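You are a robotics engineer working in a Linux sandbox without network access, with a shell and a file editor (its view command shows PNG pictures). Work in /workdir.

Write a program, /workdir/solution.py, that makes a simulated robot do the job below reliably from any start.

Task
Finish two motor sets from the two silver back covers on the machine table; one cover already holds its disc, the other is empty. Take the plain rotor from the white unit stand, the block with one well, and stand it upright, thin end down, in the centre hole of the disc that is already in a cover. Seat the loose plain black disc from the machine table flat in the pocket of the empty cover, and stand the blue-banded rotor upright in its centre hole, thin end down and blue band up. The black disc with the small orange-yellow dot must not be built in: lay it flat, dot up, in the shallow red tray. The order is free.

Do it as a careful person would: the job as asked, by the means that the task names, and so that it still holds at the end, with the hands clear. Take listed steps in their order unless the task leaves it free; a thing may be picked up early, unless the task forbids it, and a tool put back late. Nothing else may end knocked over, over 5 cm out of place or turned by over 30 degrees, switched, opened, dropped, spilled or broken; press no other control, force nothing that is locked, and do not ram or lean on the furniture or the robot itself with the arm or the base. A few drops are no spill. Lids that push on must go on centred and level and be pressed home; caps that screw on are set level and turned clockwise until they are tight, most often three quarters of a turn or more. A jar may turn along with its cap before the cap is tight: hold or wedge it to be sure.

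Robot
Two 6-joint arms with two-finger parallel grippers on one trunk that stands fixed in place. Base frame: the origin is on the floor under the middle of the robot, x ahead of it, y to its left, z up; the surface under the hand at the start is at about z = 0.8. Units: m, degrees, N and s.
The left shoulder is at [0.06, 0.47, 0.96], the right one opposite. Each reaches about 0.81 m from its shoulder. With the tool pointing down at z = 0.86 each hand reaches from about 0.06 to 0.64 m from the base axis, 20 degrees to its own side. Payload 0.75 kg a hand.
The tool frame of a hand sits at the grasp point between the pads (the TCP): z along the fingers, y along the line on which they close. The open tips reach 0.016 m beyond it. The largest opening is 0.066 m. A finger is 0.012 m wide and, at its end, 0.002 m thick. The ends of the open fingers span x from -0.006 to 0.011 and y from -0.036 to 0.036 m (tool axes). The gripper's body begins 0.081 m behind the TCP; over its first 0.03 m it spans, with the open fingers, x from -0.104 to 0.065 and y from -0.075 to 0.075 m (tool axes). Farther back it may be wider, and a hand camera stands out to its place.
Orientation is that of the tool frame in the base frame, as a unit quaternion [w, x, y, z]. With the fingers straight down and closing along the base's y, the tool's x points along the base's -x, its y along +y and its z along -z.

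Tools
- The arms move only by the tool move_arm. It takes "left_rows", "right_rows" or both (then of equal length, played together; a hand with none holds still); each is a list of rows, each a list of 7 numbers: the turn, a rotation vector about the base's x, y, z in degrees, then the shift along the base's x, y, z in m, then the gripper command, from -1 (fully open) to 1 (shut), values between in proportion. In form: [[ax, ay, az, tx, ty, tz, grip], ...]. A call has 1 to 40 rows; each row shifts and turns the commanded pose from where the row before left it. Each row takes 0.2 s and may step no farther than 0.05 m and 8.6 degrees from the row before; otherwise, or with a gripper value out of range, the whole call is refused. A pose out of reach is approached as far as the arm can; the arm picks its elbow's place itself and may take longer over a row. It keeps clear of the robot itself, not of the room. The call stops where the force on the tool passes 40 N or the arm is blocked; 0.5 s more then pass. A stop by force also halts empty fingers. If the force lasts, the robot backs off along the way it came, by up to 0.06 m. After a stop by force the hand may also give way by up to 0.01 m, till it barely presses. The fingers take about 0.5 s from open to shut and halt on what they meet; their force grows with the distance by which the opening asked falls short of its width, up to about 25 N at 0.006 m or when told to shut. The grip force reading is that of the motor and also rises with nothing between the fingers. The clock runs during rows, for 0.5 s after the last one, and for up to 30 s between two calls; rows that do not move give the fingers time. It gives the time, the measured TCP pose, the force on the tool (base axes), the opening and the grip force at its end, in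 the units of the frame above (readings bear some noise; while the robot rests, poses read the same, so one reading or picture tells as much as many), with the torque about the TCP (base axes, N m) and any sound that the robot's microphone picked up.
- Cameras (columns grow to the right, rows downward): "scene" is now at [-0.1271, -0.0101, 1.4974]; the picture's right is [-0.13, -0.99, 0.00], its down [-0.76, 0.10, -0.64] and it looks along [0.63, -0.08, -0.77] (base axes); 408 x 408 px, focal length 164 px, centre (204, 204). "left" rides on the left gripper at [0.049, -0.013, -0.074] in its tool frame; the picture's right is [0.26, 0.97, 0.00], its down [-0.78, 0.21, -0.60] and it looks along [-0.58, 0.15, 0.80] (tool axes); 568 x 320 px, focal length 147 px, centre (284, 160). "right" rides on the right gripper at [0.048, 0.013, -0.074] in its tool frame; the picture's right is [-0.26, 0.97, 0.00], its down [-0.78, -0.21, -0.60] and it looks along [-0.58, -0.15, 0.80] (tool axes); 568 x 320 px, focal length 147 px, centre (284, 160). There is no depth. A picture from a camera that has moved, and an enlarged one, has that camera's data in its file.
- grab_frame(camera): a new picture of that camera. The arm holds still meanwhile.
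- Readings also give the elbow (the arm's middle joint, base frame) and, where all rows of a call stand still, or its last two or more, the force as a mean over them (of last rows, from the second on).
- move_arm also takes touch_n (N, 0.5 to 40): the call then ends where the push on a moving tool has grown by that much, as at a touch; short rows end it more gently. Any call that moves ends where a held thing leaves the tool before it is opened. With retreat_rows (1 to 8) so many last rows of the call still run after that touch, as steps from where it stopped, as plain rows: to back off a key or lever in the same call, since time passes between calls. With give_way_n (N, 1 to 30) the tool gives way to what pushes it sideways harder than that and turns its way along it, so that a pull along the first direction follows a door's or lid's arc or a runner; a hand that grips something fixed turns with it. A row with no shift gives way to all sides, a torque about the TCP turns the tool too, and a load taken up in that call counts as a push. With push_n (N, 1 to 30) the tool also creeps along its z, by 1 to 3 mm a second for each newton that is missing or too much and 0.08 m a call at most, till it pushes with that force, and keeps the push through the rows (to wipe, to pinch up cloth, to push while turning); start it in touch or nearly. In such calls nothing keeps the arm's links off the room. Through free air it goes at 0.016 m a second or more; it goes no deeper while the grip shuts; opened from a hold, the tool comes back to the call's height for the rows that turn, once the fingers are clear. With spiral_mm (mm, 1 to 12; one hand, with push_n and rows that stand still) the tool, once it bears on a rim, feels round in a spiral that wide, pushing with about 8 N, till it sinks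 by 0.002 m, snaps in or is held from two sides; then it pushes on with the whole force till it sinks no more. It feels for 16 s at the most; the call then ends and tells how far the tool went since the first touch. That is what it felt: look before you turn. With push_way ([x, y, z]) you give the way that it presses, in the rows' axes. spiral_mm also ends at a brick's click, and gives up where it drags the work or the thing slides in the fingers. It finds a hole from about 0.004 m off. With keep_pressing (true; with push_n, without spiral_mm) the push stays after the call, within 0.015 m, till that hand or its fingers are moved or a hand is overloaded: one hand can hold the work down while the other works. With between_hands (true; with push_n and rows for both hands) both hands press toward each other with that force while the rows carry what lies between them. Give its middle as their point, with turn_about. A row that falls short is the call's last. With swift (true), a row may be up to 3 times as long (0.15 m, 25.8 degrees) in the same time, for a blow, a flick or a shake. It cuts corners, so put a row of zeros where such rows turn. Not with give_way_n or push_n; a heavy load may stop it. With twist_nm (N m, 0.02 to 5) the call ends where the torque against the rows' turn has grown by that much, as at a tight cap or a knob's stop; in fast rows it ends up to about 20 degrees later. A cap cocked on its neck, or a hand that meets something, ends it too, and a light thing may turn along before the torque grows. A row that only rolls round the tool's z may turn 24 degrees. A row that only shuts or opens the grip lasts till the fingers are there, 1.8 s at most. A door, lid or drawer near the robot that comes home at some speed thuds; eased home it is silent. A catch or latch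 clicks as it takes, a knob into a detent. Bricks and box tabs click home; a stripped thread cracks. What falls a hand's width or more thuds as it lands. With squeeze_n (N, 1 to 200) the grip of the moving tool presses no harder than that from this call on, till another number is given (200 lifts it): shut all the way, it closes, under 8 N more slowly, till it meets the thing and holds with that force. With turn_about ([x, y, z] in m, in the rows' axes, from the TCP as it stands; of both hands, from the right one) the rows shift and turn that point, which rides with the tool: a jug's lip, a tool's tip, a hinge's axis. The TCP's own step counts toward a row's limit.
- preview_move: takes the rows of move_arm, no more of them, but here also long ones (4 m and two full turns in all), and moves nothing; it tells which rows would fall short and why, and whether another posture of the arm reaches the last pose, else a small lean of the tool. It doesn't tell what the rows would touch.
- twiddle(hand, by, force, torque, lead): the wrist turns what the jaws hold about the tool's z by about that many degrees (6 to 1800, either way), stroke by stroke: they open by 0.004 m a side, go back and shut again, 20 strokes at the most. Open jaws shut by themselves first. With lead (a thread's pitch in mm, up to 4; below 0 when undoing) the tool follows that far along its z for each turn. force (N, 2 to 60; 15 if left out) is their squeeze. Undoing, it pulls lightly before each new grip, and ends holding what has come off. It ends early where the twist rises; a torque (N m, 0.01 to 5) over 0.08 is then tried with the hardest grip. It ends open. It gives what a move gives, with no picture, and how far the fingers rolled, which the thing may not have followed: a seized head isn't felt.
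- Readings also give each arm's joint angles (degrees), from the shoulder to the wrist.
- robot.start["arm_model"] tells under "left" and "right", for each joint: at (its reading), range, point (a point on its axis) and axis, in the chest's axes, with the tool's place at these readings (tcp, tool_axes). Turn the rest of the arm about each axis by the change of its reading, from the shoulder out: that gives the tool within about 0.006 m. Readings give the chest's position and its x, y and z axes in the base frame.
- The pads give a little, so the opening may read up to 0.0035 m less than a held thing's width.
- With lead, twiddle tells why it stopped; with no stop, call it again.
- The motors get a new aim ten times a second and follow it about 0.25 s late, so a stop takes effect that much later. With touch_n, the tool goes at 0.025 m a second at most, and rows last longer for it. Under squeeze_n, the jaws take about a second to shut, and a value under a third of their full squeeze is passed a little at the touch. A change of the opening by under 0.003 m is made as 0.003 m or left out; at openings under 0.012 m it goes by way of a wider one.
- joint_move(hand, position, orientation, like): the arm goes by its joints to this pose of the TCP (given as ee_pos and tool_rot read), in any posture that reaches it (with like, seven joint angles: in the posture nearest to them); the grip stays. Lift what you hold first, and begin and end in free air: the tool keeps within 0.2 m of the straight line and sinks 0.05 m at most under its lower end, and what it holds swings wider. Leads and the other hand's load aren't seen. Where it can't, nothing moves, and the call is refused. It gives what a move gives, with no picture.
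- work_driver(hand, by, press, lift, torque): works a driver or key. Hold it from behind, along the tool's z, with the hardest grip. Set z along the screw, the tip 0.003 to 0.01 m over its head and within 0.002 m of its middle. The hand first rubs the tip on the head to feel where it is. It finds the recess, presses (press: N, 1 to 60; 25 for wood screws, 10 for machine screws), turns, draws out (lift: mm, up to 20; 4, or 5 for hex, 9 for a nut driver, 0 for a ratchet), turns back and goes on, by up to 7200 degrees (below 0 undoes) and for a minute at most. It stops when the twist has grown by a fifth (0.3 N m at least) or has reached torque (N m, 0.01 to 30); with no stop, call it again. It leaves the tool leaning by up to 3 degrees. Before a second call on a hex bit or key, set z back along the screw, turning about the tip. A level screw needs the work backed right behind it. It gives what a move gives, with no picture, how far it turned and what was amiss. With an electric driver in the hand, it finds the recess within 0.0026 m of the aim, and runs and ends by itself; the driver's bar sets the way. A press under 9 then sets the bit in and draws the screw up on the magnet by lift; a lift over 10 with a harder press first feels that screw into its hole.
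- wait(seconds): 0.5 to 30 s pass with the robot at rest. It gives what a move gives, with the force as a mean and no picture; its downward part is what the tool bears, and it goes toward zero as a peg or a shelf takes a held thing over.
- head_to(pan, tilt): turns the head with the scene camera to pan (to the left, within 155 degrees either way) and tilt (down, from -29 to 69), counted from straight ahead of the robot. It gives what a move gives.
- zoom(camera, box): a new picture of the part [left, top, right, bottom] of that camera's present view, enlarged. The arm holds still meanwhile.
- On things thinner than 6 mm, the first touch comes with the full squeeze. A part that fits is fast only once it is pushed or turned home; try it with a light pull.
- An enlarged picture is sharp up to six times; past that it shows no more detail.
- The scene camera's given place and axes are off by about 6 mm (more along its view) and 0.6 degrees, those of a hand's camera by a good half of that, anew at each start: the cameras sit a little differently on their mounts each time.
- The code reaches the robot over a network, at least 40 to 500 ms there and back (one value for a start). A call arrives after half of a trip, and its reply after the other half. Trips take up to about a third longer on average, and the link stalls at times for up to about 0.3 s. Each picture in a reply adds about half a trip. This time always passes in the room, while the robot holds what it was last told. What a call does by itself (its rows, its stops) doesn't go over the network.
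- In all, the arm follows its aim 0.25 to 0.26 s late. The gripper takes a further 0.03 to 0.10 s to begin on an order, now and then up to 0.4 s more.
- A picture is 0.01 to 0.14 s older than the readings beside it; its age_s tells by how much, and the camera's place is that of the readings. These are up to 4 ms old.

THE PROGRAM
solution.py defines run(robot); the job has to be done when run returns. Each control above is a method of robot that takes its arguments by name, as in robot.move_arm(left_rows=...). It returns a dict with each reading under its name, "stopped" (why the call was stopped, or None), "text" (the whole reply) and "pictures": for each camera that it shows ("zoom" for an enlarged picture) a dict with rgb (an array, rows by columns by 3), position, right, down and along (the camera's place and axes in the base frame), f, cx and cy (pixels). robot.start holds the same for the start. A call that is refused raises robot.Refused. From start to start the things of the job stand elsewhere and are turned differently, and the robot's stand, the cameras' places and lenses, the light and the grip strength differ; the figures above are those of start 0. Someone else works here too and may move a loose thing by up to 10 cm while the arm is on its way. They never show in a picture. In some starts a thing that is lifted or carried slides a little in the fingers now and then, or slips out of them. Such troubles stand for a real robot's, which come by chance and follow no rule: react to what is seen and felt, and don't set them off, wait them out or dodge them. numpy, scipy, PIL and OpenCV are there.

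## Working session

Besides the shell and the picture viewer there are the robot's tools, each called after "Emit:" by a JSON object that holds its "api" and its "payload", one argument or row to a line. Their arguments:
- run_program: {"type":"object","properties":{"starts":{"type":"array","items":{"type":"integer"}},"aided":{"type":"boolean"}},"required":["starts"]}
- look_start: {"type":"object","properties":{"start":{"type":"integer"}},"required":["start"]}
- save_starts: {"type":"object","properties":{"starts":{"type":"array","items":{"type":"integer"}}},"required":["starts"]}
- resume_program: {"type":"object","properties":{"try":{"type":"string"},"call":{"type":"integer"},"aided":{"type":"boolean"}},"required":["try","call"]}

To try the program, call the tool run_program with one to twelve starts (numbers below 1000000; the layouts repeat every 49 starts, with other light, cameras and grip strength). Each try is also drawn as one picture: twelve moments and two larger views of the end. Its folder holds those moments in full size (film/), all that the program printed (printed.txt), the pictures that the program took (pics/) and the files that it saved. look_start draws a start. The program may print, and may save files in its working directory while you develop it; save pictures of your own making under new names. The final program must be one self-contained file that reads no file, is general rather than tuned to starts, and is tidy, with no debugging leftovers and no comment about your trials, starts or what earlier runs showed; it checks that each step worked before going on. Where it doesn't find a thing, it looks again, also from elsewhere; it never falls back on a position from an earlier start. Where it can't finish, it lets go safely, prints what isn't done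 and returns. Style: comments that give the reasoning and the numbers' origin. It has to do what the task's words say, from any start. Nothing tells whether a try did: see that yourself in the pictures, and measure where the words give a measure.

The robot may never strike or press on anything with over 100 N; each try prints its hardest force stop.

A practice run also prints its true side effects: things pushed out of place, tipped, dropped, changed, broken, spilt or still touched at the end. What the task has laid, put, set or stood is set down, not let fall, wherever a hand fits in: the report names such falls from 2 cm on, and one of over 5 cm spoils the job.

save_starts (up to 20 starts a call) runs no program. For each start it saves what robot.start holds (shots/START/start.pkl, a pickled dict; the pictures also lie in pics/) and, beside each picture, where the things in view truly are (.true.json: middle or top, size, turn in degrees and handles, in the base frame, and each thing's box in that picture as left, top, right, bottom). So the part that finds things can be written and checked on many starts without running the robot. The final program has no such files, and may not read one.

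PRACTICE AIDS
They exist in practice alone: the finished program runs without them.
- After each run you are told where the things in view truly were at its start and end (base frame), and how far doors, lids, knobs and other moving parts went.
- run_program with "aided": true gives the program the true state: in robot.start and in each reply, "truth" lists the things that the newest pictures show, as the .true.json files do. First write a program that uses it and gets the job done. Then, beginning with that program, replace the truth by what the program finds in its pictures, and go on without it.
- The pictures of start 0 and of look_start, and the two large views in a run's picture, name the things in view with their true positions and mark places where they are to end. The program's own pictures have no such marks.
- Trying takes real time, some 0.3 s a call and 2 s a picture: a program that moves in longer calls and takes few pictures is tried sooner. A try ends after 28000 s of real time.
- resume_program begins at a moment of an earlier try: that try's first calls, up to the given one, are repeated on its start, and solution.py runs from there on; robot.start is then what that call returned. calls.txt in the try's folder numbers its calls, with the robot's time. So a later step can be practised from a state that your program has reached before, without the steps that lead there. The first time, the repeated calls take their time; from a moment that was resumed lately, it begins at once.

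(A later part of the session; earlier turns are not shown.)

```bash
cd /workdir/dev && cat parts/80_job.py
```

```text
# ---------------------------------------------------------------- the job

class Job:
    """Takes, carries and sets down; every step is checked with a camera before the next."""

    ATTEMPTS, RETRIES, ROUNDS = 8, 5, 70    # grips on one thing, tries with one grip, steps in all
    # Places and headings of the left hand, mirrored for the right, that overlook half the table.
    LOOKOUTS = [((0.46, 0.24, 1.06), -50 * DEG), ((0.42, 0.12, 1.06), 0.0)]

    def __init__(self, robot):
        self.world = world = World(robot)
        self.planner, self.errors = Planner(world), (Trouble, robot.Refused)
        # What goes where, in this order: no rotor stands in the way of the first one, and the
        # pocket is filled before the dotted disc passes over it and might fall in.
        self.anchors = {world.plain_rotor: world.built_in_disc, world.plain_disc: world.empty_cover,
                        world.dotted_disc: world.tray, world.blue_rotor: world.plain_disc}
        self.attempts, self.retries, self.searches = collections.Counter(), 0, 0
        self.relays = collections.Counter()     # tries left to take up a thing that fell into its berth

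    def has_berth(self, thing):
        """Whether the place for a thing is known and, for the blue-banded rotor, built."""
        anchor = self.anchors[thing]
        return self.is_done(anchor) if anchor in self.anchors else anchor.is_known

    def is_done(self, thing):
        anchor = self.anchors[thing]
        if not thing.is_known or thing.holder or not self.has_berth(thing):
            return False
        pose = inverse(anchor.pose) @ thing.pose
        if anchor is self.world.tray:
            return Tray.holds(pose) and tilt_of(pose) < 4 * DEG and not thing.may_be_flipped
        if is_disc(thing):
            return thing.is_seated and thing.host is anchor
        foot = apply(pose, Rotor.FOOT * UP)
        return np.hypot(*foot[:2]) < 4 * MM and foot[2] < -15 * MM and tilt_of(pose) < 6 * DEG

    def berth_of(self, thing):
        anchor = self.anchors[thing]
        if anchor is self.world.tray:
            places = apply(frame(axes=anchor.pose[:3, :3]), [(x * MM, y * MM, Tray.FLOOR + Disc.THICKNESS)
                                                             for x in (-22, 0, 22) for y in (-22, 0, 22)])
            return Berth(anchor, [frame(place, turn) for place in places for turn in HEADINGS], rise=45 * MM)
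        if is_disc(thing):      # the pocket has no room for fingers, so they come to rest on its rim
            place, touching = (Cover.TOP - RIM_BELOW_TIPS + Disc.THICKNESS) * UP, (anchor,)
            return Berth(anchor, [frame(place, turn) for turn in HEADINGS], touching)
        place, touching = -(Cover.seat[2, 3] + Rotor.FOOT) * UP, (anchor, anchor.host)
        return Berth(anchor, [frame(place, turn) for turn in HEADINGS], touching, rise=45 * MM)

    def park(self, arm):
        """Beside the work, where the head sees past the arm."""
        place = 0.33, np.sign(arm.chain.shoulder[1]) * 0.44, 1.04
        if np.linalg.norm(arm.tool[:3, 3] - place) > 0.03:
            self.planner.travel(arm, frame(place, attitude(0, 0)))

    def make_way(self, arm):
        for other in self.world.arms:
            if other is not arm:
                self.park(other)

    def take(self, thing, arm, grip, stance):
        world, part, width = self.world, inverse(grip), width_of(thing, grip)
        out = way_out(thing, thing.pose, thing.pose @ stance @ grip)

        def short_of_it(share, more=0.0):
            """The pose at which the thing would lie in a hand that is still on its way in."""
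            return shifted(thing.pose, share * out + more * unit(out))

        arm.set_jaws(opening_for(width))
        stands = [short_of_it(1, more) @ stance @ grip for more in (0.05, 0.025, 0)]
        self.planner.travel(arm, next((tool for tool in stands if self.planner.is_clear(arm, tool)), stands[-1]))
        world.measure_fingers(arm)
        world.confirm(arm, thing)
        world.look_round(arm, 2, thing)
        arm.line(part, short_of_it(1))
        world.confirm(arm, thing)
        arm.settle(part, short_of_it(1), spreads((1.5, 1.5, 3), (1.5, 1.5, 4)))
        out = way_out(thing, thing.pose, arm.tool)
        arm.line(part, short_of_it(0, 2 * MM), step=5 * MM)
        world.confirm(arm, thing)
        arm.settle(part, thing.pose, spreads((1.2, 1.2, 0.8) if is_disc(thing) else 2, (1.5, 1.5, 4)))
        arm.set_jaws(0)
        if thing.holder:
            if arm.opening < width - 5.5 * MM:
                raise Trouble(f"the {arm.side} hand has missed the {thing.name}")
            thing.holder.held, thing.may_be_flipped = None, False
        # The jaws centre the thing. Its y is laid along them, as it can slide only across that.
        local = inverse(arm.tool) @ thing.pose
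        across = unit(np.cross([0, 1, 0], local[:3, 2]))
        local = frame(local[:3, 3] * [1, 0, 1], np.c_[across, np.cross(local[:3, 2], across), local[:3, 2]])
        thing.put(arm.tool @ local, spreads((1, 0.5, 1), (1.5, 2, 0)), arm)
        arm.held, arm.held_width, self.retries = thing, width - 1.5 * MM, 0
        self.check_hold(arm)
        self.relays[thing] = 0

    def check_hold(self, arm):
        self.check_width(arm)
        self.world.confirm(arm, arm.held)

    def check_width(self, arm):
        """The pads give by up to 3.5 mm. A rotor that slides down is caught by its thin shaft."""
        thing, reading = arm.held, f"the fingers, which read {arm.opening / MM:.0f} mm"
        if abs(arm.opening - arm.held_width) < 4 * MM:
            return
        if not is_disc(thing) and arm.opening > 8 * MM:
            self.world.find_in_hand(arm)
            raise Trouble(f"the {thing.name} has slid in {reading}")
        if is_disc(thing) and thing.place[2] > TABLE_Z + 25 * MM:
            thing.may_be_flipped = True
            if thing is self.world.dotted_disc:
                self.relays[thing] = 2      # even if it has landed in the tray, it is to be laid there
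        self.world.lose(thing)
        raise Trouble(f"the {thing.name} is not in {reading}")

    def lift(self, arm):
        """Straight up until the load is clear. Only a rotor in a hole has to keep its own line."""
        thing = arm.held
        if is_lying(thing, thing.pose) and thing.lowest < TABLE_Z + 4 * MM:
            shift = self.planner.way_in(arm, thing, thing.pose, inverse(thing.local))[1]
            if shift.any():
                arm.drag(shift)
                self.check_hold(arm)
        if is_disc(thing) or tilt_of(thing.pose) > 25 * DEG:
            way, tolerance = UP, spreads((3, 3, 0.3), (1, 1, 3))
        else:
            way, tolerance = thing.pose[:3, 2], spreads(0.1, (0.1, 0.1, 3))
        goal = shifted(thing.pose, self.planner.rise_to_clear(thing) * way)
        for _ in range(3):
            if thing.place[2] > goal[2, 3] - 7 * MM:
                return
            arm.line(thing.local, goal, 4 * MM, tolerance)
        raise Trouble(f"the {thing.name} does not come up")

    def bring_over(self, arm, berth):
        """Carry the load to above a berth. Gives its pose there as a function of the height."""
        grip = inverse(arm.held.local)
        merit, choice = self.planner.best_choice(arm, arm.held, grip, berth)
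        if merit == -np.inf:
            self.retries = max(self.retries, self.RETRIES - 1)      # only another grip can help
            raise Trouble(f"the {arm.side} hand cannot set the {arm.held.name} down there")
        self.planner.travel(arm, berth.pose(choice, berth.rise) @ grip)
        return functools.partial(berth.pose, choice)

    def set_down(self, arm, berth):
        world, thing, host = self.world, arm.held, berth.anchor.host or berth.anchor

        def look():
            self.check_hold(arm)
            return world.confirm(arm, host)

        self.lift(arm)
        self.check_hold(arm)
        if thing.may_be_flipped and not world.is_face_up(arm):
            return self.turn_over(arm)
        thing.may_be_flipped = False
        goal = self.bring_over(arm, berth)
        look()
        world.look_round(arm, 2, host)
        if not is_disc(thing):
            self.insert(arm, berth.anchor, goal, look)
            self.let_go(arm, host.pose @ Rotor.on_foot, spreads(0.5, (0.7, 0.7, 0)), host)
            world.confirm(arm, host)
            if not world.look(arm, thing):
                world.lose(thing)
                raise Trouble(f"the {thing.name} is not seen upright in its cover")
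            return
        arm.line(thing.local, goal(10 * MM))
        if host is world.tray:      # its wall may now hide half of the disc
            self.check_width(arm)
            world.confirm(arm, host)
            self.lower_disc(arm, goal, 4)
            self.let_go(arm, goal(0), spreads((4, 4, 1), (1, 1, 0)), host)
            world.confirm(arm, thing)
        else:
            look()
            self.lower_disc(arm, goal, 0.8)
            self.let_go(arm, host.pose @ Cover.seat, spreads((1.5, 1.5, 0), 0), host)
            self.check_seat(arm, thing)

    def turn_over(self, giver):
        """Hand a disc that has fallen face down to the other hand, which takes it from beneath."""
        disc, taker = giver.held, next(arm for arm in self.world.arms if arm is not giver)
        pose, grip, stance = self.planner.meeting(giver, taker)
        self.planner.travel(giver, pose @ inverse(disc.local))
        self.check_hold(giver)
        disc.flip()
        try:
            self.take(disc, taker, grip, stance)
        finally:
            if giver.held:
                disc.flip()
            empty = taker if giver.held else giver
            self.withdraw(empty)
            self.park(empty)

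    def lower_disc(self, arm, goal, play):
        """Centre it to within the play (mm) for where it passes a pocket's rim, and bring it to rest."""
        part = arm.held.local
        arm.settle(part, shifted(goal(2 * MM), 3.5 * MM * arm.arc(part)), spreads((play, play, 2), (1.5, 1.5, 4)), 8)
        for below in (1.5, 4, 8):
            arm.dip(part, goal(-below * MM))
            if arm.held.place[2] < goal(1.2 * MM)[2, 3]:
                break

    def check_seat(self, arm, disc):
        """A disc that has caught on the pocket's rim slopes by 10 degrees and lies 5 mm too high."""
        world, cover = self.world, disc.host
        world.belief.loosen(disc.name, spreads((1.5, 1.5, 3), (6, 6, 0)))
        world.confirm(arm, cover)
        if not world.look(arm, disc):
            world.lose(disc)
            raise Trouble(f"the {disc.name} does not show in the pocket")
        if disc.local[2, 3] - Cover.seat[2, 3] < 2.5 * MM and tilt_of(disc.local) < 5 * DEG:
            world.seat(disc, cover)
            world.look(arm, cover)

    def push_home(self, disc):
        """Look closely at a disc that lies over the pocket. If it has caught on the rim, the shut
        fingertips push its high edge toward the middle, where it drops in."""
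        cover, height = disc.host, Cover.TOP + 4 * MM

        def point_at(*places):
            arm, axes = self.planner.pointer(places, (disc, cover))
            self.make_way(arm)
            self.planner.travel(arm, frame(places[0], axes) @ inverse(Gripper.POINT))
            return arm, Gripper.POINT @ frame(axes=axes.T)

        arm, _ = point_at(cover.place + 75 * MM * UP)
        self.check_seat(arm, disc)
        if not disc.is_seated:
            high = -unit(disc.pose[:3, 2] * [1, 1, 0])
            start = (disc.place - cover.place) * [1, 1, 0] + (Disc.RADIUS + 12 * MM) * high + height * UP
            end = (Cover.POCKET - 3 * MM) * high + height * UP
            arm, tip = point_at(*(cover.place + place for place in (start + 30 * MM * UP, start, end)))
            self.world.confirm(arm, cover)
            arm.set_jaws(0)
            arm.line(tip, frame(cover.place + start))
            arm.settle(tip, frame(cover.place + start), spreads((3, 3, 1), 5))
            arm.line(tip, frame(cover.place + end), step=2 * MM, free=False)
            arm.line(tip, frame(cover.place + 75 * MM * UP))
            arm.set_jaws(opening_for(2 * Disc.RADIUS))
            disc.put(cover.pose @ Cover.seat, spreads((1.5, 1.5, 0), 0), host=cover)
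            self.check_seat(arm, disc)

    def insert(self, arm, disc, goal, look):
        """Put the rotor's foot through the disc and on into the bearing in the pocket's floor."""
        world, rotor, cover, depth = self.world, arm.held, disc.host, Cover.seat[2, 3]

        def foot_to(height, back=0.0):
            """The foot, and its goal at a height over the disc's face, or farther back on its arc."""
            foot = rotor.local @ Rotor.foot
            return foot, shifted(goal(depth + height) @ Rotor.foot, aside * [1, 1, 0] + back * arm.arc(foot))

        def height():
            return -arm.miss(arm.joints, *foot_to(0))[0][2]

        def look_twice():
            if not any([look(), world.look(None, cover)]):
                raise Trouble("no camera shows the hole")

        def enters(level, back):
            """Line up for a hole's mouth and dip into it; whether the foot gets past."""
            arm.settle(*foot_to(level - 0.5 * MM, back), spreads((0.6, 0.6, 1.5), (1.5, 1.5, 5)))
            for below in (4.5, 6, 9):
                arm.dip(*foot_to(level - below * MM))
                if height() < level - 2.5 * MM:
                    return True
            return False

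        # The hand's camera is unsure along its line of sight, which the head sees from the side.
        # If the foot still lands on the hub, the hole is felt for all round; the foot's chamfer
        # finds it from 1.5 mm off.
        for aside in np.vstack([0 * UP, 0 * UP, 2.3 * MM * circle(6)[[0, 3, 1, 4, 2, 5]]]):
            arm.line(*foot_to(6 * MM))
            look_twice()
            if enters(0, 3.5 * MM):
                break
        else:
            raise Trouble("the rotor does not go into the disc")
        # The disc has 2 mm of play and now goes along with the foot, but the bearing is in the
        # cover's middle. After a miss, the disc shows where the foot really is.
        aside = aside + cover.place - disc.place
        for around in np.vstack([0 * UP, 1.3 * MM * circle(4), 0 * UP]):
            if enters(-Disc.THICKNESS, 4.5 * MM):
                break
            arm.line(*foot_to(-5 * MM))
            world.belief.loosen(disc.name, disc.sliding(1.5, 0))
            look_twice()
            aside = (rotor.pose @ Rotor.foot)[:3, 3] + cover.place - 2 * disc.place + around
        else:
            raise Trouble("the rotor does not go into the bearing")
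        for _ in range(3):
            arm.line(*foot_to(-depth - 3 * MM), step=3 * MM, free=False)
            if height() > -depth + 4 * MM:      # it may be home all the same, having slid in the fingers
                look_twice()
            if height() < -depth + 4 * MM:
                return
        raise Trouble("the rotor does not go home")

    def let_go(self, arm, pose, sigma, host=None):
        """Open and draw back; the thing should then be at this pose, give or take sigma."""
        thing, arm.held = arm.held, None
        thing.put(pose, sigma, host=host)
        arm.set_jaws(opening_for(2 * thing.shape.RADIUS))
        arm.shift(way_out(thing, pose, arm.tool) + (30 * MM * UP if is_disc(thing) else 0), step=5 * MM)

    def put_aside(self, arm, berth=None):
        """Lay what a hand holds on a free place of the table. This has to work even unseen."""
        thing = arm.held
        berth = berth or Berth(None, [pose for spare in self.planner.spare_berths(thing) for pose in spare.poses])
        self.lift(arm)
        goal = self.bring_over(arm, berth)
        self.check_width(arm)
        self.world.look_round(arm, 2)
        arm.line(thing.local, goal(10 * MM))
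        arm.line(thing.local, goal(-4 * MM), step=3 * MM, free=False)
        self.let_go(arm, goal(0), spreads(0.5, 0.3))
        self.world.belief.loosen(thing.name, thing.sliding(5, 5))

    def put_down_here(self, arm):
        """The last resort with a load: lower it where it is, until it meets something."""
        thing = arm.held
        with contextlib.suppress(*self.errors):
            arm.shift((TABLE_Z - thing.lowest) * UP, step=3 * MM, free=False)
        with contextlib.suppress(*self.errors):
            self.let_go(arm, thing.pose, spreads(5, 5))
        self.world.lose(thing)

    def withdraw(self, arm):
        """Open an empty hand and draw it off whatever it is near: along its fingers, or else up."""
        if arm.grip > 0.9:
            arm.set_jaws(opening_for(arm.opening))
        for way in -arm.tool[:3, 2], UP:
            if self.planner.free_room(arm, arm.joints) < 10 * MM:
                with contextlib.suppress(Trouble):
                    arm.shift(52 * MM * way, step=5 * MM)

    def take_stock(self):
        """Clear the head's view and look at everything."""
        for arm in self.world.arms:
            self.withdraw(arm)
            self.park(arm)
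            self.world.measure_fingers(arm)
        self.world.survey()

    def search_by_hand(self):
        """Look for what the head does not find from above either half of the table."""
        self.searches += 1
        for arm in self.world.arms:
            if len(self.world.known()) < len(self.world.things):
                side = np.sign(arm.chain.shoulder[1])
                place, heading = self.LOOKOUTS[self.searches % len(self.LOOKOUTS)]
                self.planner.travel(arm, frame(np.multiply(place, (1, side, 1)), attitude(side * heading, 30 * DEG)))
                self.world.look_round(arm, 3)
                self.world.survey(arm, recheck=False)
                self.park(arm)

    def go_on_with(self, arm):
        """After trouble with a thing in the hand: find its berth again, or else lay it aside."""
        thing = arm.held
        self.check_width(arm)
        self.retries += 1
        if self.retries > self.RETRIES + 2:
            return self.put_down_here(arm)
        self.lift(arm)
        for eye in arm, None:
            if not self.has_berth(thing):
                self.world.survey(eye, recheck=False)
        if self.has_berth(thing) and self.retries < self.RETRIES:
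            self.set_down(arm, self.berth_of(thing))
        else:
            self.put_aside(arm)

    def tow(self, thing):
        """Draw a rotor that has rolled against something free. By its end it cannot be lifted."""
        plan = is_lying(thing, thing.pose) and self.planner.towing(thing)
        if not plan:
            self.world.doubt(thing)
            raise Trouble(f"no hand can bring the {thing.name} to its place")
        (arm, grip, stance), shift = plan
        self.make_way(arm)
        try:
            self.take(thing, arm, grip, stance)
            arm.drag(shift)
        finally:
            if arm.held:
                self.let_go(arm, thing.pose, spreads(3, 3))

    def move(self, thing):
        """Bring a thing to its berth, or to where the other hand reaches it."""
        self.attempts[thing] += 1
        self.relays[thing] -= 1
        if thing.in_cover and thing.host is self.anchors[thing] and np.hypot(*thing.local[:2, 3]) < Cover.POCKET:
            return self.push_home(thing)
        berth = self.berth_of(thing)
        plan = self.planner.plan(thing, berth)
        if not plan:
            return self.tow(thing)
        (arm, grip, stance), spare = plan
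        self.make_way(arm)
        self.take(thing, arm, grip, stance)
        if spare:
            self.put_aside(arm, spare)
        else:
            self.set_down(arm, berth)

    def run(self):
        """Work until a look from the head shows all done, or nothing is left to try."""
        world, in_doubt = self.world, True
        for _ in range(self.ROUNDS):
            try:
                laden = next((arm for arm in world.arms if arm.held), None)
                if laden:
                    self.go_on_with(laden)
                    continue
                if in_doubt:
                    self.take_stock()
                ready = [thing for thing in self.anchors if thing.is_known and self.has_berth(thing)
                         and (self.relays[thing] > 0 or not self.is_done(thing)) and self.attempts[thing] < self.ATTEMPTS]
                if world.stand.shape is FullStand:      # not found yet, and tall enough to be hit on any way
                    ready = []
                if len(world.known()) < len(world.things) and self.searches < (1 if ready else 4):
                    self.search_by_hand()
                elif ready:
                    self.move(min(ready, key=lambda thing: self.attempts[thing] // 3))
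                elif in_doubt:
                    break
                in_doubt = not ready
            except self.errors as trouble:
                print(trouble)
                in_doubt = True

    def wind_up(self):
        """Leave nothing in the hands and say what is missing."""
        for arm in self.world.arms:
            if arm.held:
                with contextlib.suppress(*self.errors):
                    self.put_aside(arm)
            if arm.held:
                self.put_down_here(arm)
        for thing, anchor in self.anchors.items():
            if not self.is_done(thing):
                print(f"Not done: the {thing.name} is not seen in place in the {anchor.name}.")


def run(robot):
    job = Job(robot)
    try:
        job.run()
    finally:
        job.wind_up()
```

```bash
cd /workdir/dev && cat parts/70_plans.py; cat x_drop.py; ./lg.sh 053_start176 | tail -60 | cut -c1-200
```

```text
# ---------------------------------------------------------------- choosing grips and ways

HEADINGS = [rot(angle * DEG * UP) for angle in range(0, 360, 15)]
ROLLS = [rot(angle * DEG * UP) for angle in (0, -12, 12)]   # round a lying rotor, till a fingertip meets the table
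RIM_BELOW_TIPS = 2.5 * MM   # a gripped disc stands out this far below the fingertips


def width_of(thing, grip):
    """What the jaws close on: a disc, or that step of a rotor which lies between the pads."""
    step = np.searchsorted(Rotor.cylinders[:-1, 1], apply(grip, Gripper.PAD)[2])
    return 2 * (Disc.RADIUS if is_disc(thing) else Rotor.cylinders[step, 2])


def opening_for(width):
    """7 mm a side, which fits between neighbours; a disc needs all the opening there is."""
    return min(width + 14 * MM, 66 * MM)


def rotor_grip(height, lean):
    """The tool in a rotor's frame, with the pads at this height of its axis."""
    axes = attitude(0, lean * DEG)
    return frame(height * UP - axes @ Gripper.PAD, axes)


def grips_of(thing):
    """Tool poses in a thing's frame, the jaws along its y, each with a penalty in mm of room."""
    if is_disc(thing):
        grips = []
        for lean in (5, 15, 25, 35, 45):    # leaning reaches farther, but holds less of the rim
            axes = attitude(0, lean * DEG)
            lowest = axes @ [Gripper.TIP_X[1], 0, Gripper.TIP]
            contact = axes @ [(1.2 + lean / 15) * MM, 0, Gripper.TIP]
            place = -contact[0], 0, RIM_BELOW_TIPS - Disc.THICKNESS - lowest[2]
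            grips.append((frame(place, axes), 0.15 * abs(lean - 12)))
        return grips
    # A rotor is held at its centre of mass, 5 mm up the body. At about 50 degrees of lean the
    # camera sees the foot and the hole, and the hand's body clears the rotor's top.
    return [(rotor_grip(5 * MM, lean), 0.1 * abs(lean - 48) + 0.25 * max(0, lean - 55))
            for lean in (40, 45, 50, 55, 60, 65, 75, 90, 110)]


def way_out(thing, pose, tool):
    """The shift that takes the open fingers just clear of a thing."""
    if is_disc(thing):
        return 15 * MM * pose[:3, 2]
    return 42 * MM * UP if is_lying(thing, pose) else -52 * MM * tool[:3, 2]


class Berth:
    """Where a thing is to be set down: poses whose places count from an anchor, if there is one."""

    def __init__(self, anchor, poses, touching=(), rise=35 * MM):
        self.anchor, self.poses, self.touching, self.rise = anchor, poses, touching, rise

    def pose(self, choice, height=0.0):
        return shifted(choice, (self.anchor.place if self.anchor else 0) + height * UP)


class Planner:
    """Picks hands, grips and ways by the room that they leave."""

    AMPLE, LEAST = 15 * MM, -2 * MM     # a neighbour that is nudged by 2 mm comes to no harm
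    POOR, DETOUR = -3, 5                # a merit at which a detour is weighed, and what that costs
    MEETING = 0.48, 0.0, 1.1            # between the shoulders, so high that level hands clear a rotor

    def __init__(self, world):
        self.world, self.tried = world, collections.Counter()

    def room(self, arm, joints, opening, load=None, touching=(), floor=0.0):
        """The least gap between the arm and the things. load is (thing, its pose in the tool).

        Fingers and load may touch the things named. Unknown things on the table (racks, a scale)
        are flat, so a floor above the table keeps the arm off them.
        """
        tool, (_, axis_points, _) = arm.tool_at(joints), arm.chain.forward(joints)
        shares = np.linspace(0, 1, 7)[:, None]
        links = np.vstack([axis_points[2] + shares * (axis_points[4] - axis_points[2]),
                           apply(tool, np.outer([-0.15, -0.18], UP))])
        body = np.vstack([np.c_[apply(tool, Gripper.BODY[:, :3]), Gripper.BODY[:, 3]],
                          np.c_[links, np.full(len(links), 42 * MM)]])
        hand = Gripper.fingers(opening)
        if load:
            hand = np.vstack([hand, apply(load[1], load[0].shape.surface())])
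        hand = apply(tool, hand)
        gaps = [(body[:, 2] - body[:, 3]).min() - TABLE_Z - 22 * MM, hand[:, 2].min() - floor]
        for thing in self.world.things:
            pose = thing.pose if thing.is_known else thing.last_pose
            if pose is None or (load and thing is load[0]):
                continue
            into = inverse(pose)
            gaps.append((thing.shape.gap(apply(into, body[:, :3])) - body[:, 3]).min())
            if thing not in touching and np.linalg.norm((pose - tool)[:3, 3]) < 0.3:
                gaps.append(thing.shape.gap(apply(into, hand)).min())
        return min(gaps)

    @staticmethod
    def strain(joints, tool):
        """What counts against a posture (in mm of room): a straight wrist, a straight elbow (its
        friction then reads as a force that stops the arm), long rolls, and a hand that points
        back from beyond the parts, where the machine's controls are."""
        _, _, elbow, roll, bend, spin = np.abs(joints) / DEG
        return (9 * max(0, 2 - elbow / 24) + 8 * max(0, 1.8 - bend / 20) + roll / 35 + spin / 60
                + 10 * max(0, -tool[0, 2]))

    def blindness(self, arm, joints, tool):
        """The same for a rotor's insertion, which the head has to see from the side and past the forearm."""
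        head, points = self.world.eyes[None].pose[:3, 3], arm.chain.forward(joints)[1]
        sight = unit(tool[:3, 3] - head)
        sideways = abs(np.sin(bearing(sight) - bearing(tool[:3, 0])))
        past = np.linalg.norm(np.cross(np.linspace(points[2], points[4], 7) - head, sight), axis=1).min()
        return 15 * max(0, 0.8 - sideways) + 6 * max(0, 1 - past / 0.15)

    def slides(self, arm, thing, pose, grip, way):
        """The shifts along a way over the table to which a lying rotor can be drawn, each with the joints."""
        for shift in np.outer(np.arange(0, 0.17, 0.015), way):
            joints = arm.joints_for(shifted(pose @ grip, shift), 10 * DEG)
            if joints is None:
                return
            room = self.room(arm, joints, width_of(thing, grip), (thing, inverse(grip)))
            if not shift.any():
                least = min(4 * MM, room - 2 * MM)      # it may lie against something already
            elif room < least or shift[0] < min(0, self.world.front + 60 * MM - pose[0, 3]):
                return
            yield shift, joints

    def way_in(self, arm, thing, pose, grip):
        """A lying rotor that is too far out to be lifted is first drawn in over the table.

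        Gives the shoulder's overload after the best such shift, and the shift.
        """
        options = []
        for angle in 0, 30, -30, 60, -60:
            for shift, joints in self.slides(arm, thing, pose, grip, -rot(angle * DEG * UP)[:, 0]):
                options.append((arm.overload(joints, thing), shift))
                if options[-1][0] < -0.5:
                    break
        return min(options, default=(np.inf, 0 * UP),
                   key=lambda option: max(option[0], -0.5) + 3 * np.abs(option[1]).sum())

    def merit(self, arm, thing, pose, grip, rise, touching, taking):
        """Room at a grip on a thing in this pose (mm), less the strain of the posture."""
        tool = pose @ grip
        out = way_out(thing, pose, tool)
        postures = [arm.joints_for(shifted(tool, shift)) for shift in (0, out, rise * UP)]
        if any(joints is None for joints in postures):
            return -np.inf
        load = None if taking else (thing, inverse(grip))
        room = self.room(arm, postures[0], opening_for(width_of(thing, grip)), load, (thing, *touching))
        if room < self.LEAST:
            return -np.inf
        overload, strain = arm.overload(postures[0], thing), max(self.strain(joints, tool) for joints in postures)
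        if is_lying(thing, pose):
            if taking and overload > -0.5:
                overload, shift = self.way_in(arm, thing, pose, grip)
                strain += 20 * np.linalg.norm(shift) + 15 * max(0, overload - 0.3)
        elif overload > -0.3:       # to swing round the thing the hand must be aslant
            aslant = np.cross(unit((tool[:3, 3] - arm.chain.shoulder) * [1, 1, 0]), tool[:3, 2])[2]
            strain += 30 * max(0, 0.4 - abs(aslant))
        if not (taking or is_disc(thing) or is_lying(thing, pose)):
            strain += self.blindness(arm, postures[0], tool)
        return min(room, self.AMPLE) / MM - strain - 3 * max(0, overload + 0.5) - 6 * max(0, overload - 1.5)

    def best_stance(self, arm, thing, pose, grip):
        """The turn about the thing's own axis from which it is best taken: (merit, turn)."""
        turns = zip(ROLLS, (0, 4, 4)) if is_lying(thing, pose) else zip(HEADINGS, itertools.repeat(0))
        return max(((self.merit(arm, thing, pose @ frame(axes=turn), grip, 45 * MM, (), True) - penalty, frame(axes=turn))
                    for turn, penalty in turns), key=lambda option: option[0])

    def best_choice(self, arm, thing, grip, berth):
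        """The pose of a berth that is best reached with a grip: (merit, pose)."""
        return max(((self.merit(arm, thing, berth.pose(choice), grip, berth.rise, berth.touching, False), choice)
                    for choice in berth.poses), key=lambda option: option[0], default=(-np.inf, None))

    def plan(self, thing, berth):
        """The best (arm, grip, stance) to take a thing with, and a spare berth if it is better
        laid there first and taken anew. None if no hand can take it.

        The harder end of a way counts most, and a grip that has failed before counts less.
        """
        grips = grips_of(thing)
        hands = [(arm, number) for arm in self.world.arms for number in range(len(grips))]

        def best_hand(takings, settings):
            return max(((0.7 * min(takings[hand], settings[hand]) + 0.15 * (takings[hand] + settings[hand])
                         - grips[hand[1]][1] - 2 * self.tried[thing, hand], hand) for hand in hands),
                       key=lambda option: option[0])

        def takings_at(pose, which=hands):
            return {hand: self.best_stance(hand[0], thing, pose, grips[hand[1]][0])[0] if hand in which else -np.inf
                    for hand in hands}

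        def settings_at(place, which=hands):
            return {hand: self.best_choice(hand[0], thing, grips[hand[1]][0], place)[0] if hand in which else -np.inf
                    for hand in hands}

        takings, settings = takings_at(thing.pose), settings_at(berth)
        (merit, hand), spare = best_hand(takings, settings), None
        if merit < self.POOR:
            can_take, can_set = ([hand for hand in hands if merits[hand] > -np.inf] for merits in (takings, settings))
            for place in self.spare_berths(thing):
                first, first_hand = best_hand(takings, settings_at(place, can_take))
                if first - self.DETOUR > merit:
                    second = best_hand(takings_at(place.poses[0], can_set), settings)[0]
                    if min(first, second) - self.DETOUR > merit:
                        merit, hand, spare = min(first, second) - self.DETOUR, first_hand, place
        if merit == -np.inf:
            return None
        self.tried[thing, hand] += 1
        arm, grip = hand[0], grips[hand[1]][0]
        return (arm, grip, self.best_stance(arm, thing, thing.pose, grip)[1]), spare

    def towing(self, rotor):
        """For a lying rotor whose middle cannot be had: the (arm, grip, stance) to take it by a
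        shaft, and the shift that frees it and draws it nearer. None if there is no such way."""
        pose, options = rotor.pose, []
        body = apply(pose, np.outer([-30 * MM, 0, 30 * MM], UP))

        @functools.cache
        def worth(*shift):      # in mm of room, like a merit; sideways it would twist in the jaws
            room = min(other.shape.gap(apply(inverse(other.pose), body + shift)).min() for other in self.world.known(rotor))
            return (min(room - Rotor.RADIUS, 45 * MM) - 0.3 * max(0, pose[0, 3] + shift[0] - self.world.front - 0.2)
                    - 0.05 * np.linalg.norm(shift) - 0.1 * np.linalg.norm(np.cross(shift, pose[:3, 2]))) / MM

        for arm, height, lean in itertools.product(self.world.arms, (-57, 55, 82), (60, 90, 120)):
            grip = rotor_grip(height * MM, lean)
            merit, stance = self.best_stance(arm, rotor, pose, grip)
            for way in circle(12) if merit > -np.inf else ():
                options += [(worth(*shift) + 0.5 * merit, ((arm, grip, stance), shift))
                            for shift, _ in self.slides(arm, rotor, pose @ stance, grip, way) if shift.any()]
        return max(options, key=lambda option: option[0], default=(0, None))[1]

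    def meeting(self, giver, taker):
        """How one hand best holds a disc on edge for the other, their jaws crossed: its pose, and
        the taker's grip and stance on its underside."""
        disc, grip, options = giver.held, grips_of(giver.held)[2][0], []
        on_edge = rot([-np.sign(giver.chain.shoulder[1]) * np.pi / 2, 0, 0])
        for turn, across in itertools.product(HEADINGS, HEADINGS[6::12]):
            pose, stance = frame(self.MEETING, on_edge @ turn), frame(axes=across)
            giving = self.merit(giver, disc, pose, inverse(disc.local), 0, (), False)
            taking = self.merit(taker, disc, pose @ Disc.underside @ stance, grip, 0, (), True)
            options.append((min(giving, taking), pose, stance))
        merit, pose, stance = max(options, key=lambda option: option[0])
        if merit == -np.inf:
            raise Trouble("the hands cannot meet")
        return pose, grip, stance

    def pointer(self, places, touching):
        """The arm and the tool's axes with which the fingertips best reach all these places."""
        options = []
        for arm, turn, lean in itertools.product(self.world.arms, HEADINGS, (5, 20, 35)):
            axes = turn @ attitude(0, lean * DEG)
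            postures = [arm.joints_for(frame(place, axes) @ inverse(Gripper.POINT)) for place in places]
            if all(joints is not None for joints in postures):
                room = min(self.AMPLE, *(self.room(arm, joints, 0, touching=touching) for joints in postures))
                if room > self.LEAST:
                    options.append((room / MM - self.strain(postures[0], axes) - 0.1 * lean, (arm, axes)))
        if not options:
            raise Trouble("no fingertip gets there")
        return max(options, key=lambda option: option[0])[1]

    def spare_berths(self, thing):
        """Free places on the near part of the table, between the arms. A disc's turn is left open."""
        world = self.world
        for place in itertools.product(world.front + np.array([0.07, 0.11]), np.arange(-0.2, 0.21, 0.08), [0]):
            poses = [frame(place, turn) @ thing.family.resting for turn in HEADINGS[::2]]
            for choices in [poses] if is_disc(thing) else [[pose] for pose in poses]:
                if (world.is_free(thing, choices[0], 15 * MM)
                        and apply(choices[0], thing.shape.surface())[:, 0].min() > world.front):
                    yield Berth(None, choices)

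    def rise_to_clear(self, thing):
        """How far a held thing has to go straight up to be free of the table and its neighbours."""
        for rise in np.arange(0, 80, 5) * MM:
            if (thing.lowest + rise > TABLE_Z + 35 * MM
                    and self.world.is_free(thing, shifted(thing.pose, rise * UP), 15 * MM)):
                break
        return rise

    def free_room(self, arm, joints, floor=10 * MM):
        """The room on a way. A load stays over the table, in case it slips."""
        if not arm.held:
            return self.room(arm, joints, arm.opening, floor=TABLE_Z + floor)
        return min(self.room(arm, joints, arm.opening, (arm.held, arm.held.local), floor=TABLE_Z + floor),
                   arm.tool_at(joints)[0, 3] - self.world.front - 10 * MM)

    def is_clear(self, arm, tool):
        joints = arm.joints_for(tool)
        return joints is not None and self.free_room(arm, joints) > 0

    def relieve(self, arm):
        """Draw a load in with wrist and elbow until the shoulder can lift it."""
        steps = np.array([(0, 0, *step, 0) for step in itertools.product((-1, 0, 1), (-4, 0, 4), (-3, 0, 3))]) * DEG
        path, least = [arm.joints], min(self.free_room(arm, arm.joints, 25 * MM), 15 * MM) - 2 * MM
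        while arm.overload(path[-1]) > -0.2:
            now = arm.overload(path[-1])
            lighter = (joints for joints in sorted(path[-1] + steps, key=arm.overload)
                       if arm.overload(joints) < now - 0.01 and arm.in_range(joints, 3 * DEG))
            onward = next((joints for joints in lighter if self.free_room(arm, joints, 25 * MM) > least), None)
            if onward is None:
                break
            path.append(onward)
        if len(path) > 1:
            arm.follow(path[1:])

    def travel(self, arm, goal):
        """Go by the joints, raising the shoulder at either end no more than the way needs."""
        if arm.held:
            self.relieve(arm)
        start, end = arm.joints, arm.joints_for(goal, 10 * DEG)
        if end is None:
            raise Trouble(f"the {arm.side} arm does not reach")
        ends = np.array([arm.tool[:3, 3], goal[:3, 3]])
        at_ends = np.array([self.free_room(arm, start), self.free_room(arm, end)])
        shoulder, best = np.eye(6)[1] * DEG, (-np.inf, None)
        for first, last in sorted(itertools.product((0, 3, 6, 10, 15, 22, 30), repeat=2), key=sum):
            corners, path, spare = [start, start - first * shoulder, end - last * shoulder, end], [start], np.inf
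            for a, b in zip(corners, corners[1:]):      # rows of 4 degrees a joint, 2 at the arm's root
                count = int(np.ceil(np.abs((b - a) / [2, 2, 2.5, 4, 4, 5]).max() / DEG))
                path += [a + (b - a) * (k + 1) / count for k in range(count)]
            for before, joints in zip(path, path[1:]):  # 25 mm to spare, or less close to an end that has less
                away = np.linalg.norm(ends - arm.tool_at(joints)[:3, 3], axis=1)
                spare = min(spare, self.free_room(arm, joints) - min(25 * MM, *(at_ends + 0.25 * away - 3 * MM)),
                            np.inf if arm.can_go(before, joints) else -14 * MM)
                if spare < best[0]:
                    break
            best = max(best, (spare, path[1:]), key=lambda option: option[0])
            if spare >= 0:
                break
        if best[0] < -15 * MM:
            raise Trouble(f"the {arm.side} arm has no clear way")
        arm.follow(best[1])


_DROPS = {'plain rotor': 2, 'blue-banded rotor': 2, 'dotted disc': 2, 'plain disc': 1}
_RNG = {}
_bring = Job.bring_over
def _bo(self, arm, berth):
    rng = _RNG.setdefault('r', np.random.default_rng(int(arm.robot.start['left_ee_pos'][0] * 1e5) + _SEED)); name = arm.held.name
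    if _DROPS[name] <= 0 or berth.anchor is None: return _bring(self, arm, berth)
    _DROPS[name] -= 1; old_follow, old_relieve = arm.follow, self.planner.relieve; state = dict(relieving=False)
    def relieve(a):
        state['relieving'] = True
        try: old_relieve(a)
        finally: state['relieving'] = False
    def follow(path, free=True):
        if state['relieving']: return old_follow(path, free)
        k = rng.integers(1, len(path) + 1); old_follow(path[:k], free); _log('DROP', name, '%d/%d' % (k, len(path)), arm.held.place / MM, 'tilt %.0f' % (tilt_of(arm.held.pose) / DEG))
        arm.set_jaws(66 * MM); arm.set_jaws(0); raise Trouble('provoked')
    arm.follow, self.planner.relieve = follow, relieve
    try: return _bring(self, arm, berth)
    finally: del arm.follow, self.planner.relieve
Job.bring_over = _bo
_SEED = 0
_print2 = print
def print(*a, **k):
    if 'file' in k: return _print(*a, **k)
    _log('PRINT', *a)
    if str(a[0]).startswith('Not'): _print(*a)
 423.4 c262 v132 scene empty cover ok f984 sup 0.89 n 64 sur 0.3 err [7.5 0.6 -0.2] tilt 0.1/0
 423.4 c262 v133 scene dotted disc ok f984 sup 1.00 n 104 sur 0.6 err [5.5 0.8 1.1] tilt 0.5/0
 423.4 c262 v134 scene plain rotor ok f984 sup 0.72 n 77 sur 0.4 err [8.3 -0.4 -0.4] tilt 0.1/0
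 423.4 c262 find blue rotor MISSING
 423.4 c262 STOCK done [1, 1, 1, 0]
 423.4 c262 SEARCH
 444.5 c263 travel right to [420 -120 1060] miss [2.6 0.9 -3.7 -0.1 0.1 0] q [54.6 15.9 74.6 -28.4 73.5 58.8] zero [-1.4 -0.1 0.2 3.7 -1.4 -1.7]
 444.5 c264 v135 right empty cover ok f576 sup 0.76 n 47 sur 2.0 err [7.9 0.9 -0.2] tilt 0.1/0
 444.5 c264 v136 right plain disc ok f576 sup 1.00 n 40 sur 1.5 err [8.2 0.9 0.2] tilt 0.1/0
 444.5 c265 v137 right stand ok f502 sup 0.98 n 53 sur 1.0 err [8.4 -0 0.1] tilt 0.2/0
 444.5 c278 find blue rotor MISSING
 470.4 c279 travel right to [330 -440 1040] miss [0.3 0.4 1.9 0 -0.2 0] q [7.8 -16.3 110.6 -3.7 86.9 7.9] zero [-1.4 -0.1 0.2 3.7 -1.4 -1.6]
 476.4 c280 travel left to [420 120 1060] miss [-1.8 -0.7 -2.5 0.6 0.1 0.1] q [55.1 15.4 74.9 -28 74.5 57.8] zero [-1.3 0.1 0 2.8 -1.6 -0.1]
 476.4 c281 v138 left filled cover ok f439 sup 0.87 n 20 sur 0.2 err [8.9 -0.7 -0] tilt 0.1/0
 476.4 c281 v139 left built-in disc FAIL f439 None err [8.9 -0.7 0.3] tilt 0.1/0
 476.4 c281 v140 left plain rotor ok f439 sup 0.85 n 86 sur 1.4 err [8.8 -0.3 -0.4] tilt 0.1/0
 476.4 c282 v141 left stand ok f478 sup 0.97 n 57 sur 1.2 err [8.6 -0.3 0.1] tilt 0.2/0
 476.4 c295 find blue rotor MISSING
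 498.8 c296 travel left to [330 440 1040] miss [0.3 -2.1 2.4 -0.5 0.1 0.5] q [7.7 -16.3 110.5 -2.2 87.4 7] zero [-1.3 0.1 0 2.8 -1.6 -0.2]
 498.8 c296 fingers right True [-0.8 -0.1 -4.6 0 -0 -0.1]
 498.8 c296 fingers left True [-1.6 1.1 -1.3 0.2 -0.2 -0.2]
 498.8 c305 v142 scene stand ok f984 sup 0.80 n 64 sur 0.4 err [8.5 -0.3 0.1] tilt 0.2/0
 498.8 c305 v143 scene tray ok f984 sup 1.00 n 78 sur 0.6 err [7.7 -0.4 0.3] tilt 0.3/0
 498.8 c305 v144 scene filled cover ok f984 sup 0.83 n 48 sur 0.3 err [9.1 -0.7 -0] tilt 0.1/0
 498.8 c305 v145 scene empty cover ok f984 sup 0.90 n 65 sur 0.3 err [7.9 0.6 -0.2] tilt 0.1/0
 498.8 c305 v146 scene dotted disc ok f984 sup 1.00 n 104 sur 0.6 err [5.7 1 1.2] tilt 0.5/0
 498.8 c305 v147 scene plain rotor ok f984 sup 0.71 n 76 sur 0.4 err [8.6 -0.3 -0.4] tilt 0.1/0
 498.8 c305 find blue rotor MISSING
 498.8 c305 STOCK done [1, 1, 1, 0]
 498.8 c305 SEARCH
 515.1 c306 travel right to [460 -240 1060] miss [-1 -1.8 -2.7 0.1 0.6 -0.2] q [25.7 2.2 92.9 11.3 60.2 -28.7] zero [-1.4 -0.1 0.2 3.7 -1.4 -1.6]
 515.1 c307 v148 right empty cover ok f549 sup 0.69 n 47 sur 3.1 err [8.3 1.1 -0.2] tilt 0.1/0
 515.1 c307 v149 right plain disc ok f549 sup 1.00 n 40 sur 1.2 err [8.6 1.1 0.2] tilt 0.1/0
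 515.1 c308 v150 right stand ok f568 sup 0.70 n 67 sur 0.7 err [8.8 0.1 0.1] tilt 0.2/0
 515.1 c309 v151 right filled cover ok f702 sup 0.73 n 40 sur 0.8 err [9.3 -0.4 -0] tilt 0.1/0
 515.1 c309 v152 right built-in disc ok f702 sup 0.64 n 16 sur 1.6 err [9.4 -0.5 0.2] tilt 0.1/0
 515.1 c309 v153 right plain rotor ok f702 sup 0.55 n 59 sur 1.6 err [8.9 0.1 -0.4] tilt 0.1/0
 515.1 c322 find blue rotor MISSING
 532.7 c323 travel right to [330 -440 1040] miss [2.2 3.7 2 0.2 -0.1 0.3] q [8.3 -15.9 110.3 -3.4 86.9 8.2] zero [-1.5 -0.1 0.1 3.7 -1.5 -1.7]
 535.9 c324 travel left to [460 240 1060] miss [0.1 1.1 -1.6 -0 0.4 -0.1] q [25.7 2.1 92.7 12.1 60.4 -30.3] zero [-1.4 0.1 0 2.8 -1.6 -0.2]
 535.9 c325 v154 left filled cover ok f537 sup 0.94 n 15 sur 1.0 err [9.3 -0.5 -0.1] tilt 0.1/0
 535.9 c325 v155 left built-in disc FAIL f537 None err [9.3 -0.5 0.2] tilt 0.1/0
 535.9 c325 v156 left plain rotor ok f537 sup 0.72 n 60 sur 2.2 err [8.7 -0 -0.3] tilt 0.1/0
 535.9 c326 v157 left stand ok f561 sup 0.66 n 56 sur 1.6 err [8.6 0.2 0.2] tilt 0.2/0
 535.9 c327 v158 left empty cover ok f882 sup 0.80 n 49 sur 1.0 err [8.1 1 -0.2] tilt 0.1/0
 535.9 c327 v159 left plain disc ok f882 sup 1.00 n 40 sur 1.3 err [8.5 1 0.1] tilt 0.1/0
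 535.9 c340 find blue rotor MISSING
 556.1 c341 travel left to [330 440 1040] miss [1.1 2.4 3 0.3 -0.4 0.2] q [7.4 -16.6 110.7 -3.1 87 6.5] zero [-1.3 0.1 -0 2.8 -1.6 -0.2]
 556.1 c341 fingers right True [-0.8 -0.1 -4.6 0.1 -0 -0.1]
 556.1 c341 fingers left True [-1.5 1.1 -1.4 0.2 -0.2 -0.2]
 556.1 c350 v160 scene stand ok f984 sup 0.80 n 64 sur 0.4 err [8.6 0 0.2] tilt 0.2/0
 556.1 c350 v161 scene tray ok f984 sup 1.00 n 78 sur 0.6 err [8 0.1 0.4] tilt 0.3/0
 556.1 c350 v162 scene filled cover ok f984 sup 0.86 n 50 sur 0.3 err [9.2 -0.4 -0.1] tilt 0.1/0
 556.1 c350 v163 scene empty cover ok f984 sup 0.88 n 63 sur 0.3 err [8.1 1 -0.2] tilt 0.1/0
 556.1 c350 v164 scene dotted disc ok f984 sup 1.00 n 104 sur 0.6 err [5.9 1.5 1.3] tilt 0.5/0
 556.1 c350 v165 scene plain rotor ok f984 sup 0.72 n 77 sur 0.3 err [8.7 -0 -0.4] tilt 0.1/0
 556.1 c350 find blue rotor MISSING
 556.1 c350 STOCK done [1, 1, 1, 0]
 556.1 c350 PRINT Not done: the blue rotor is not seen in place in the plain disc.
 556.1 c350 END real 1076 cpu 313
```

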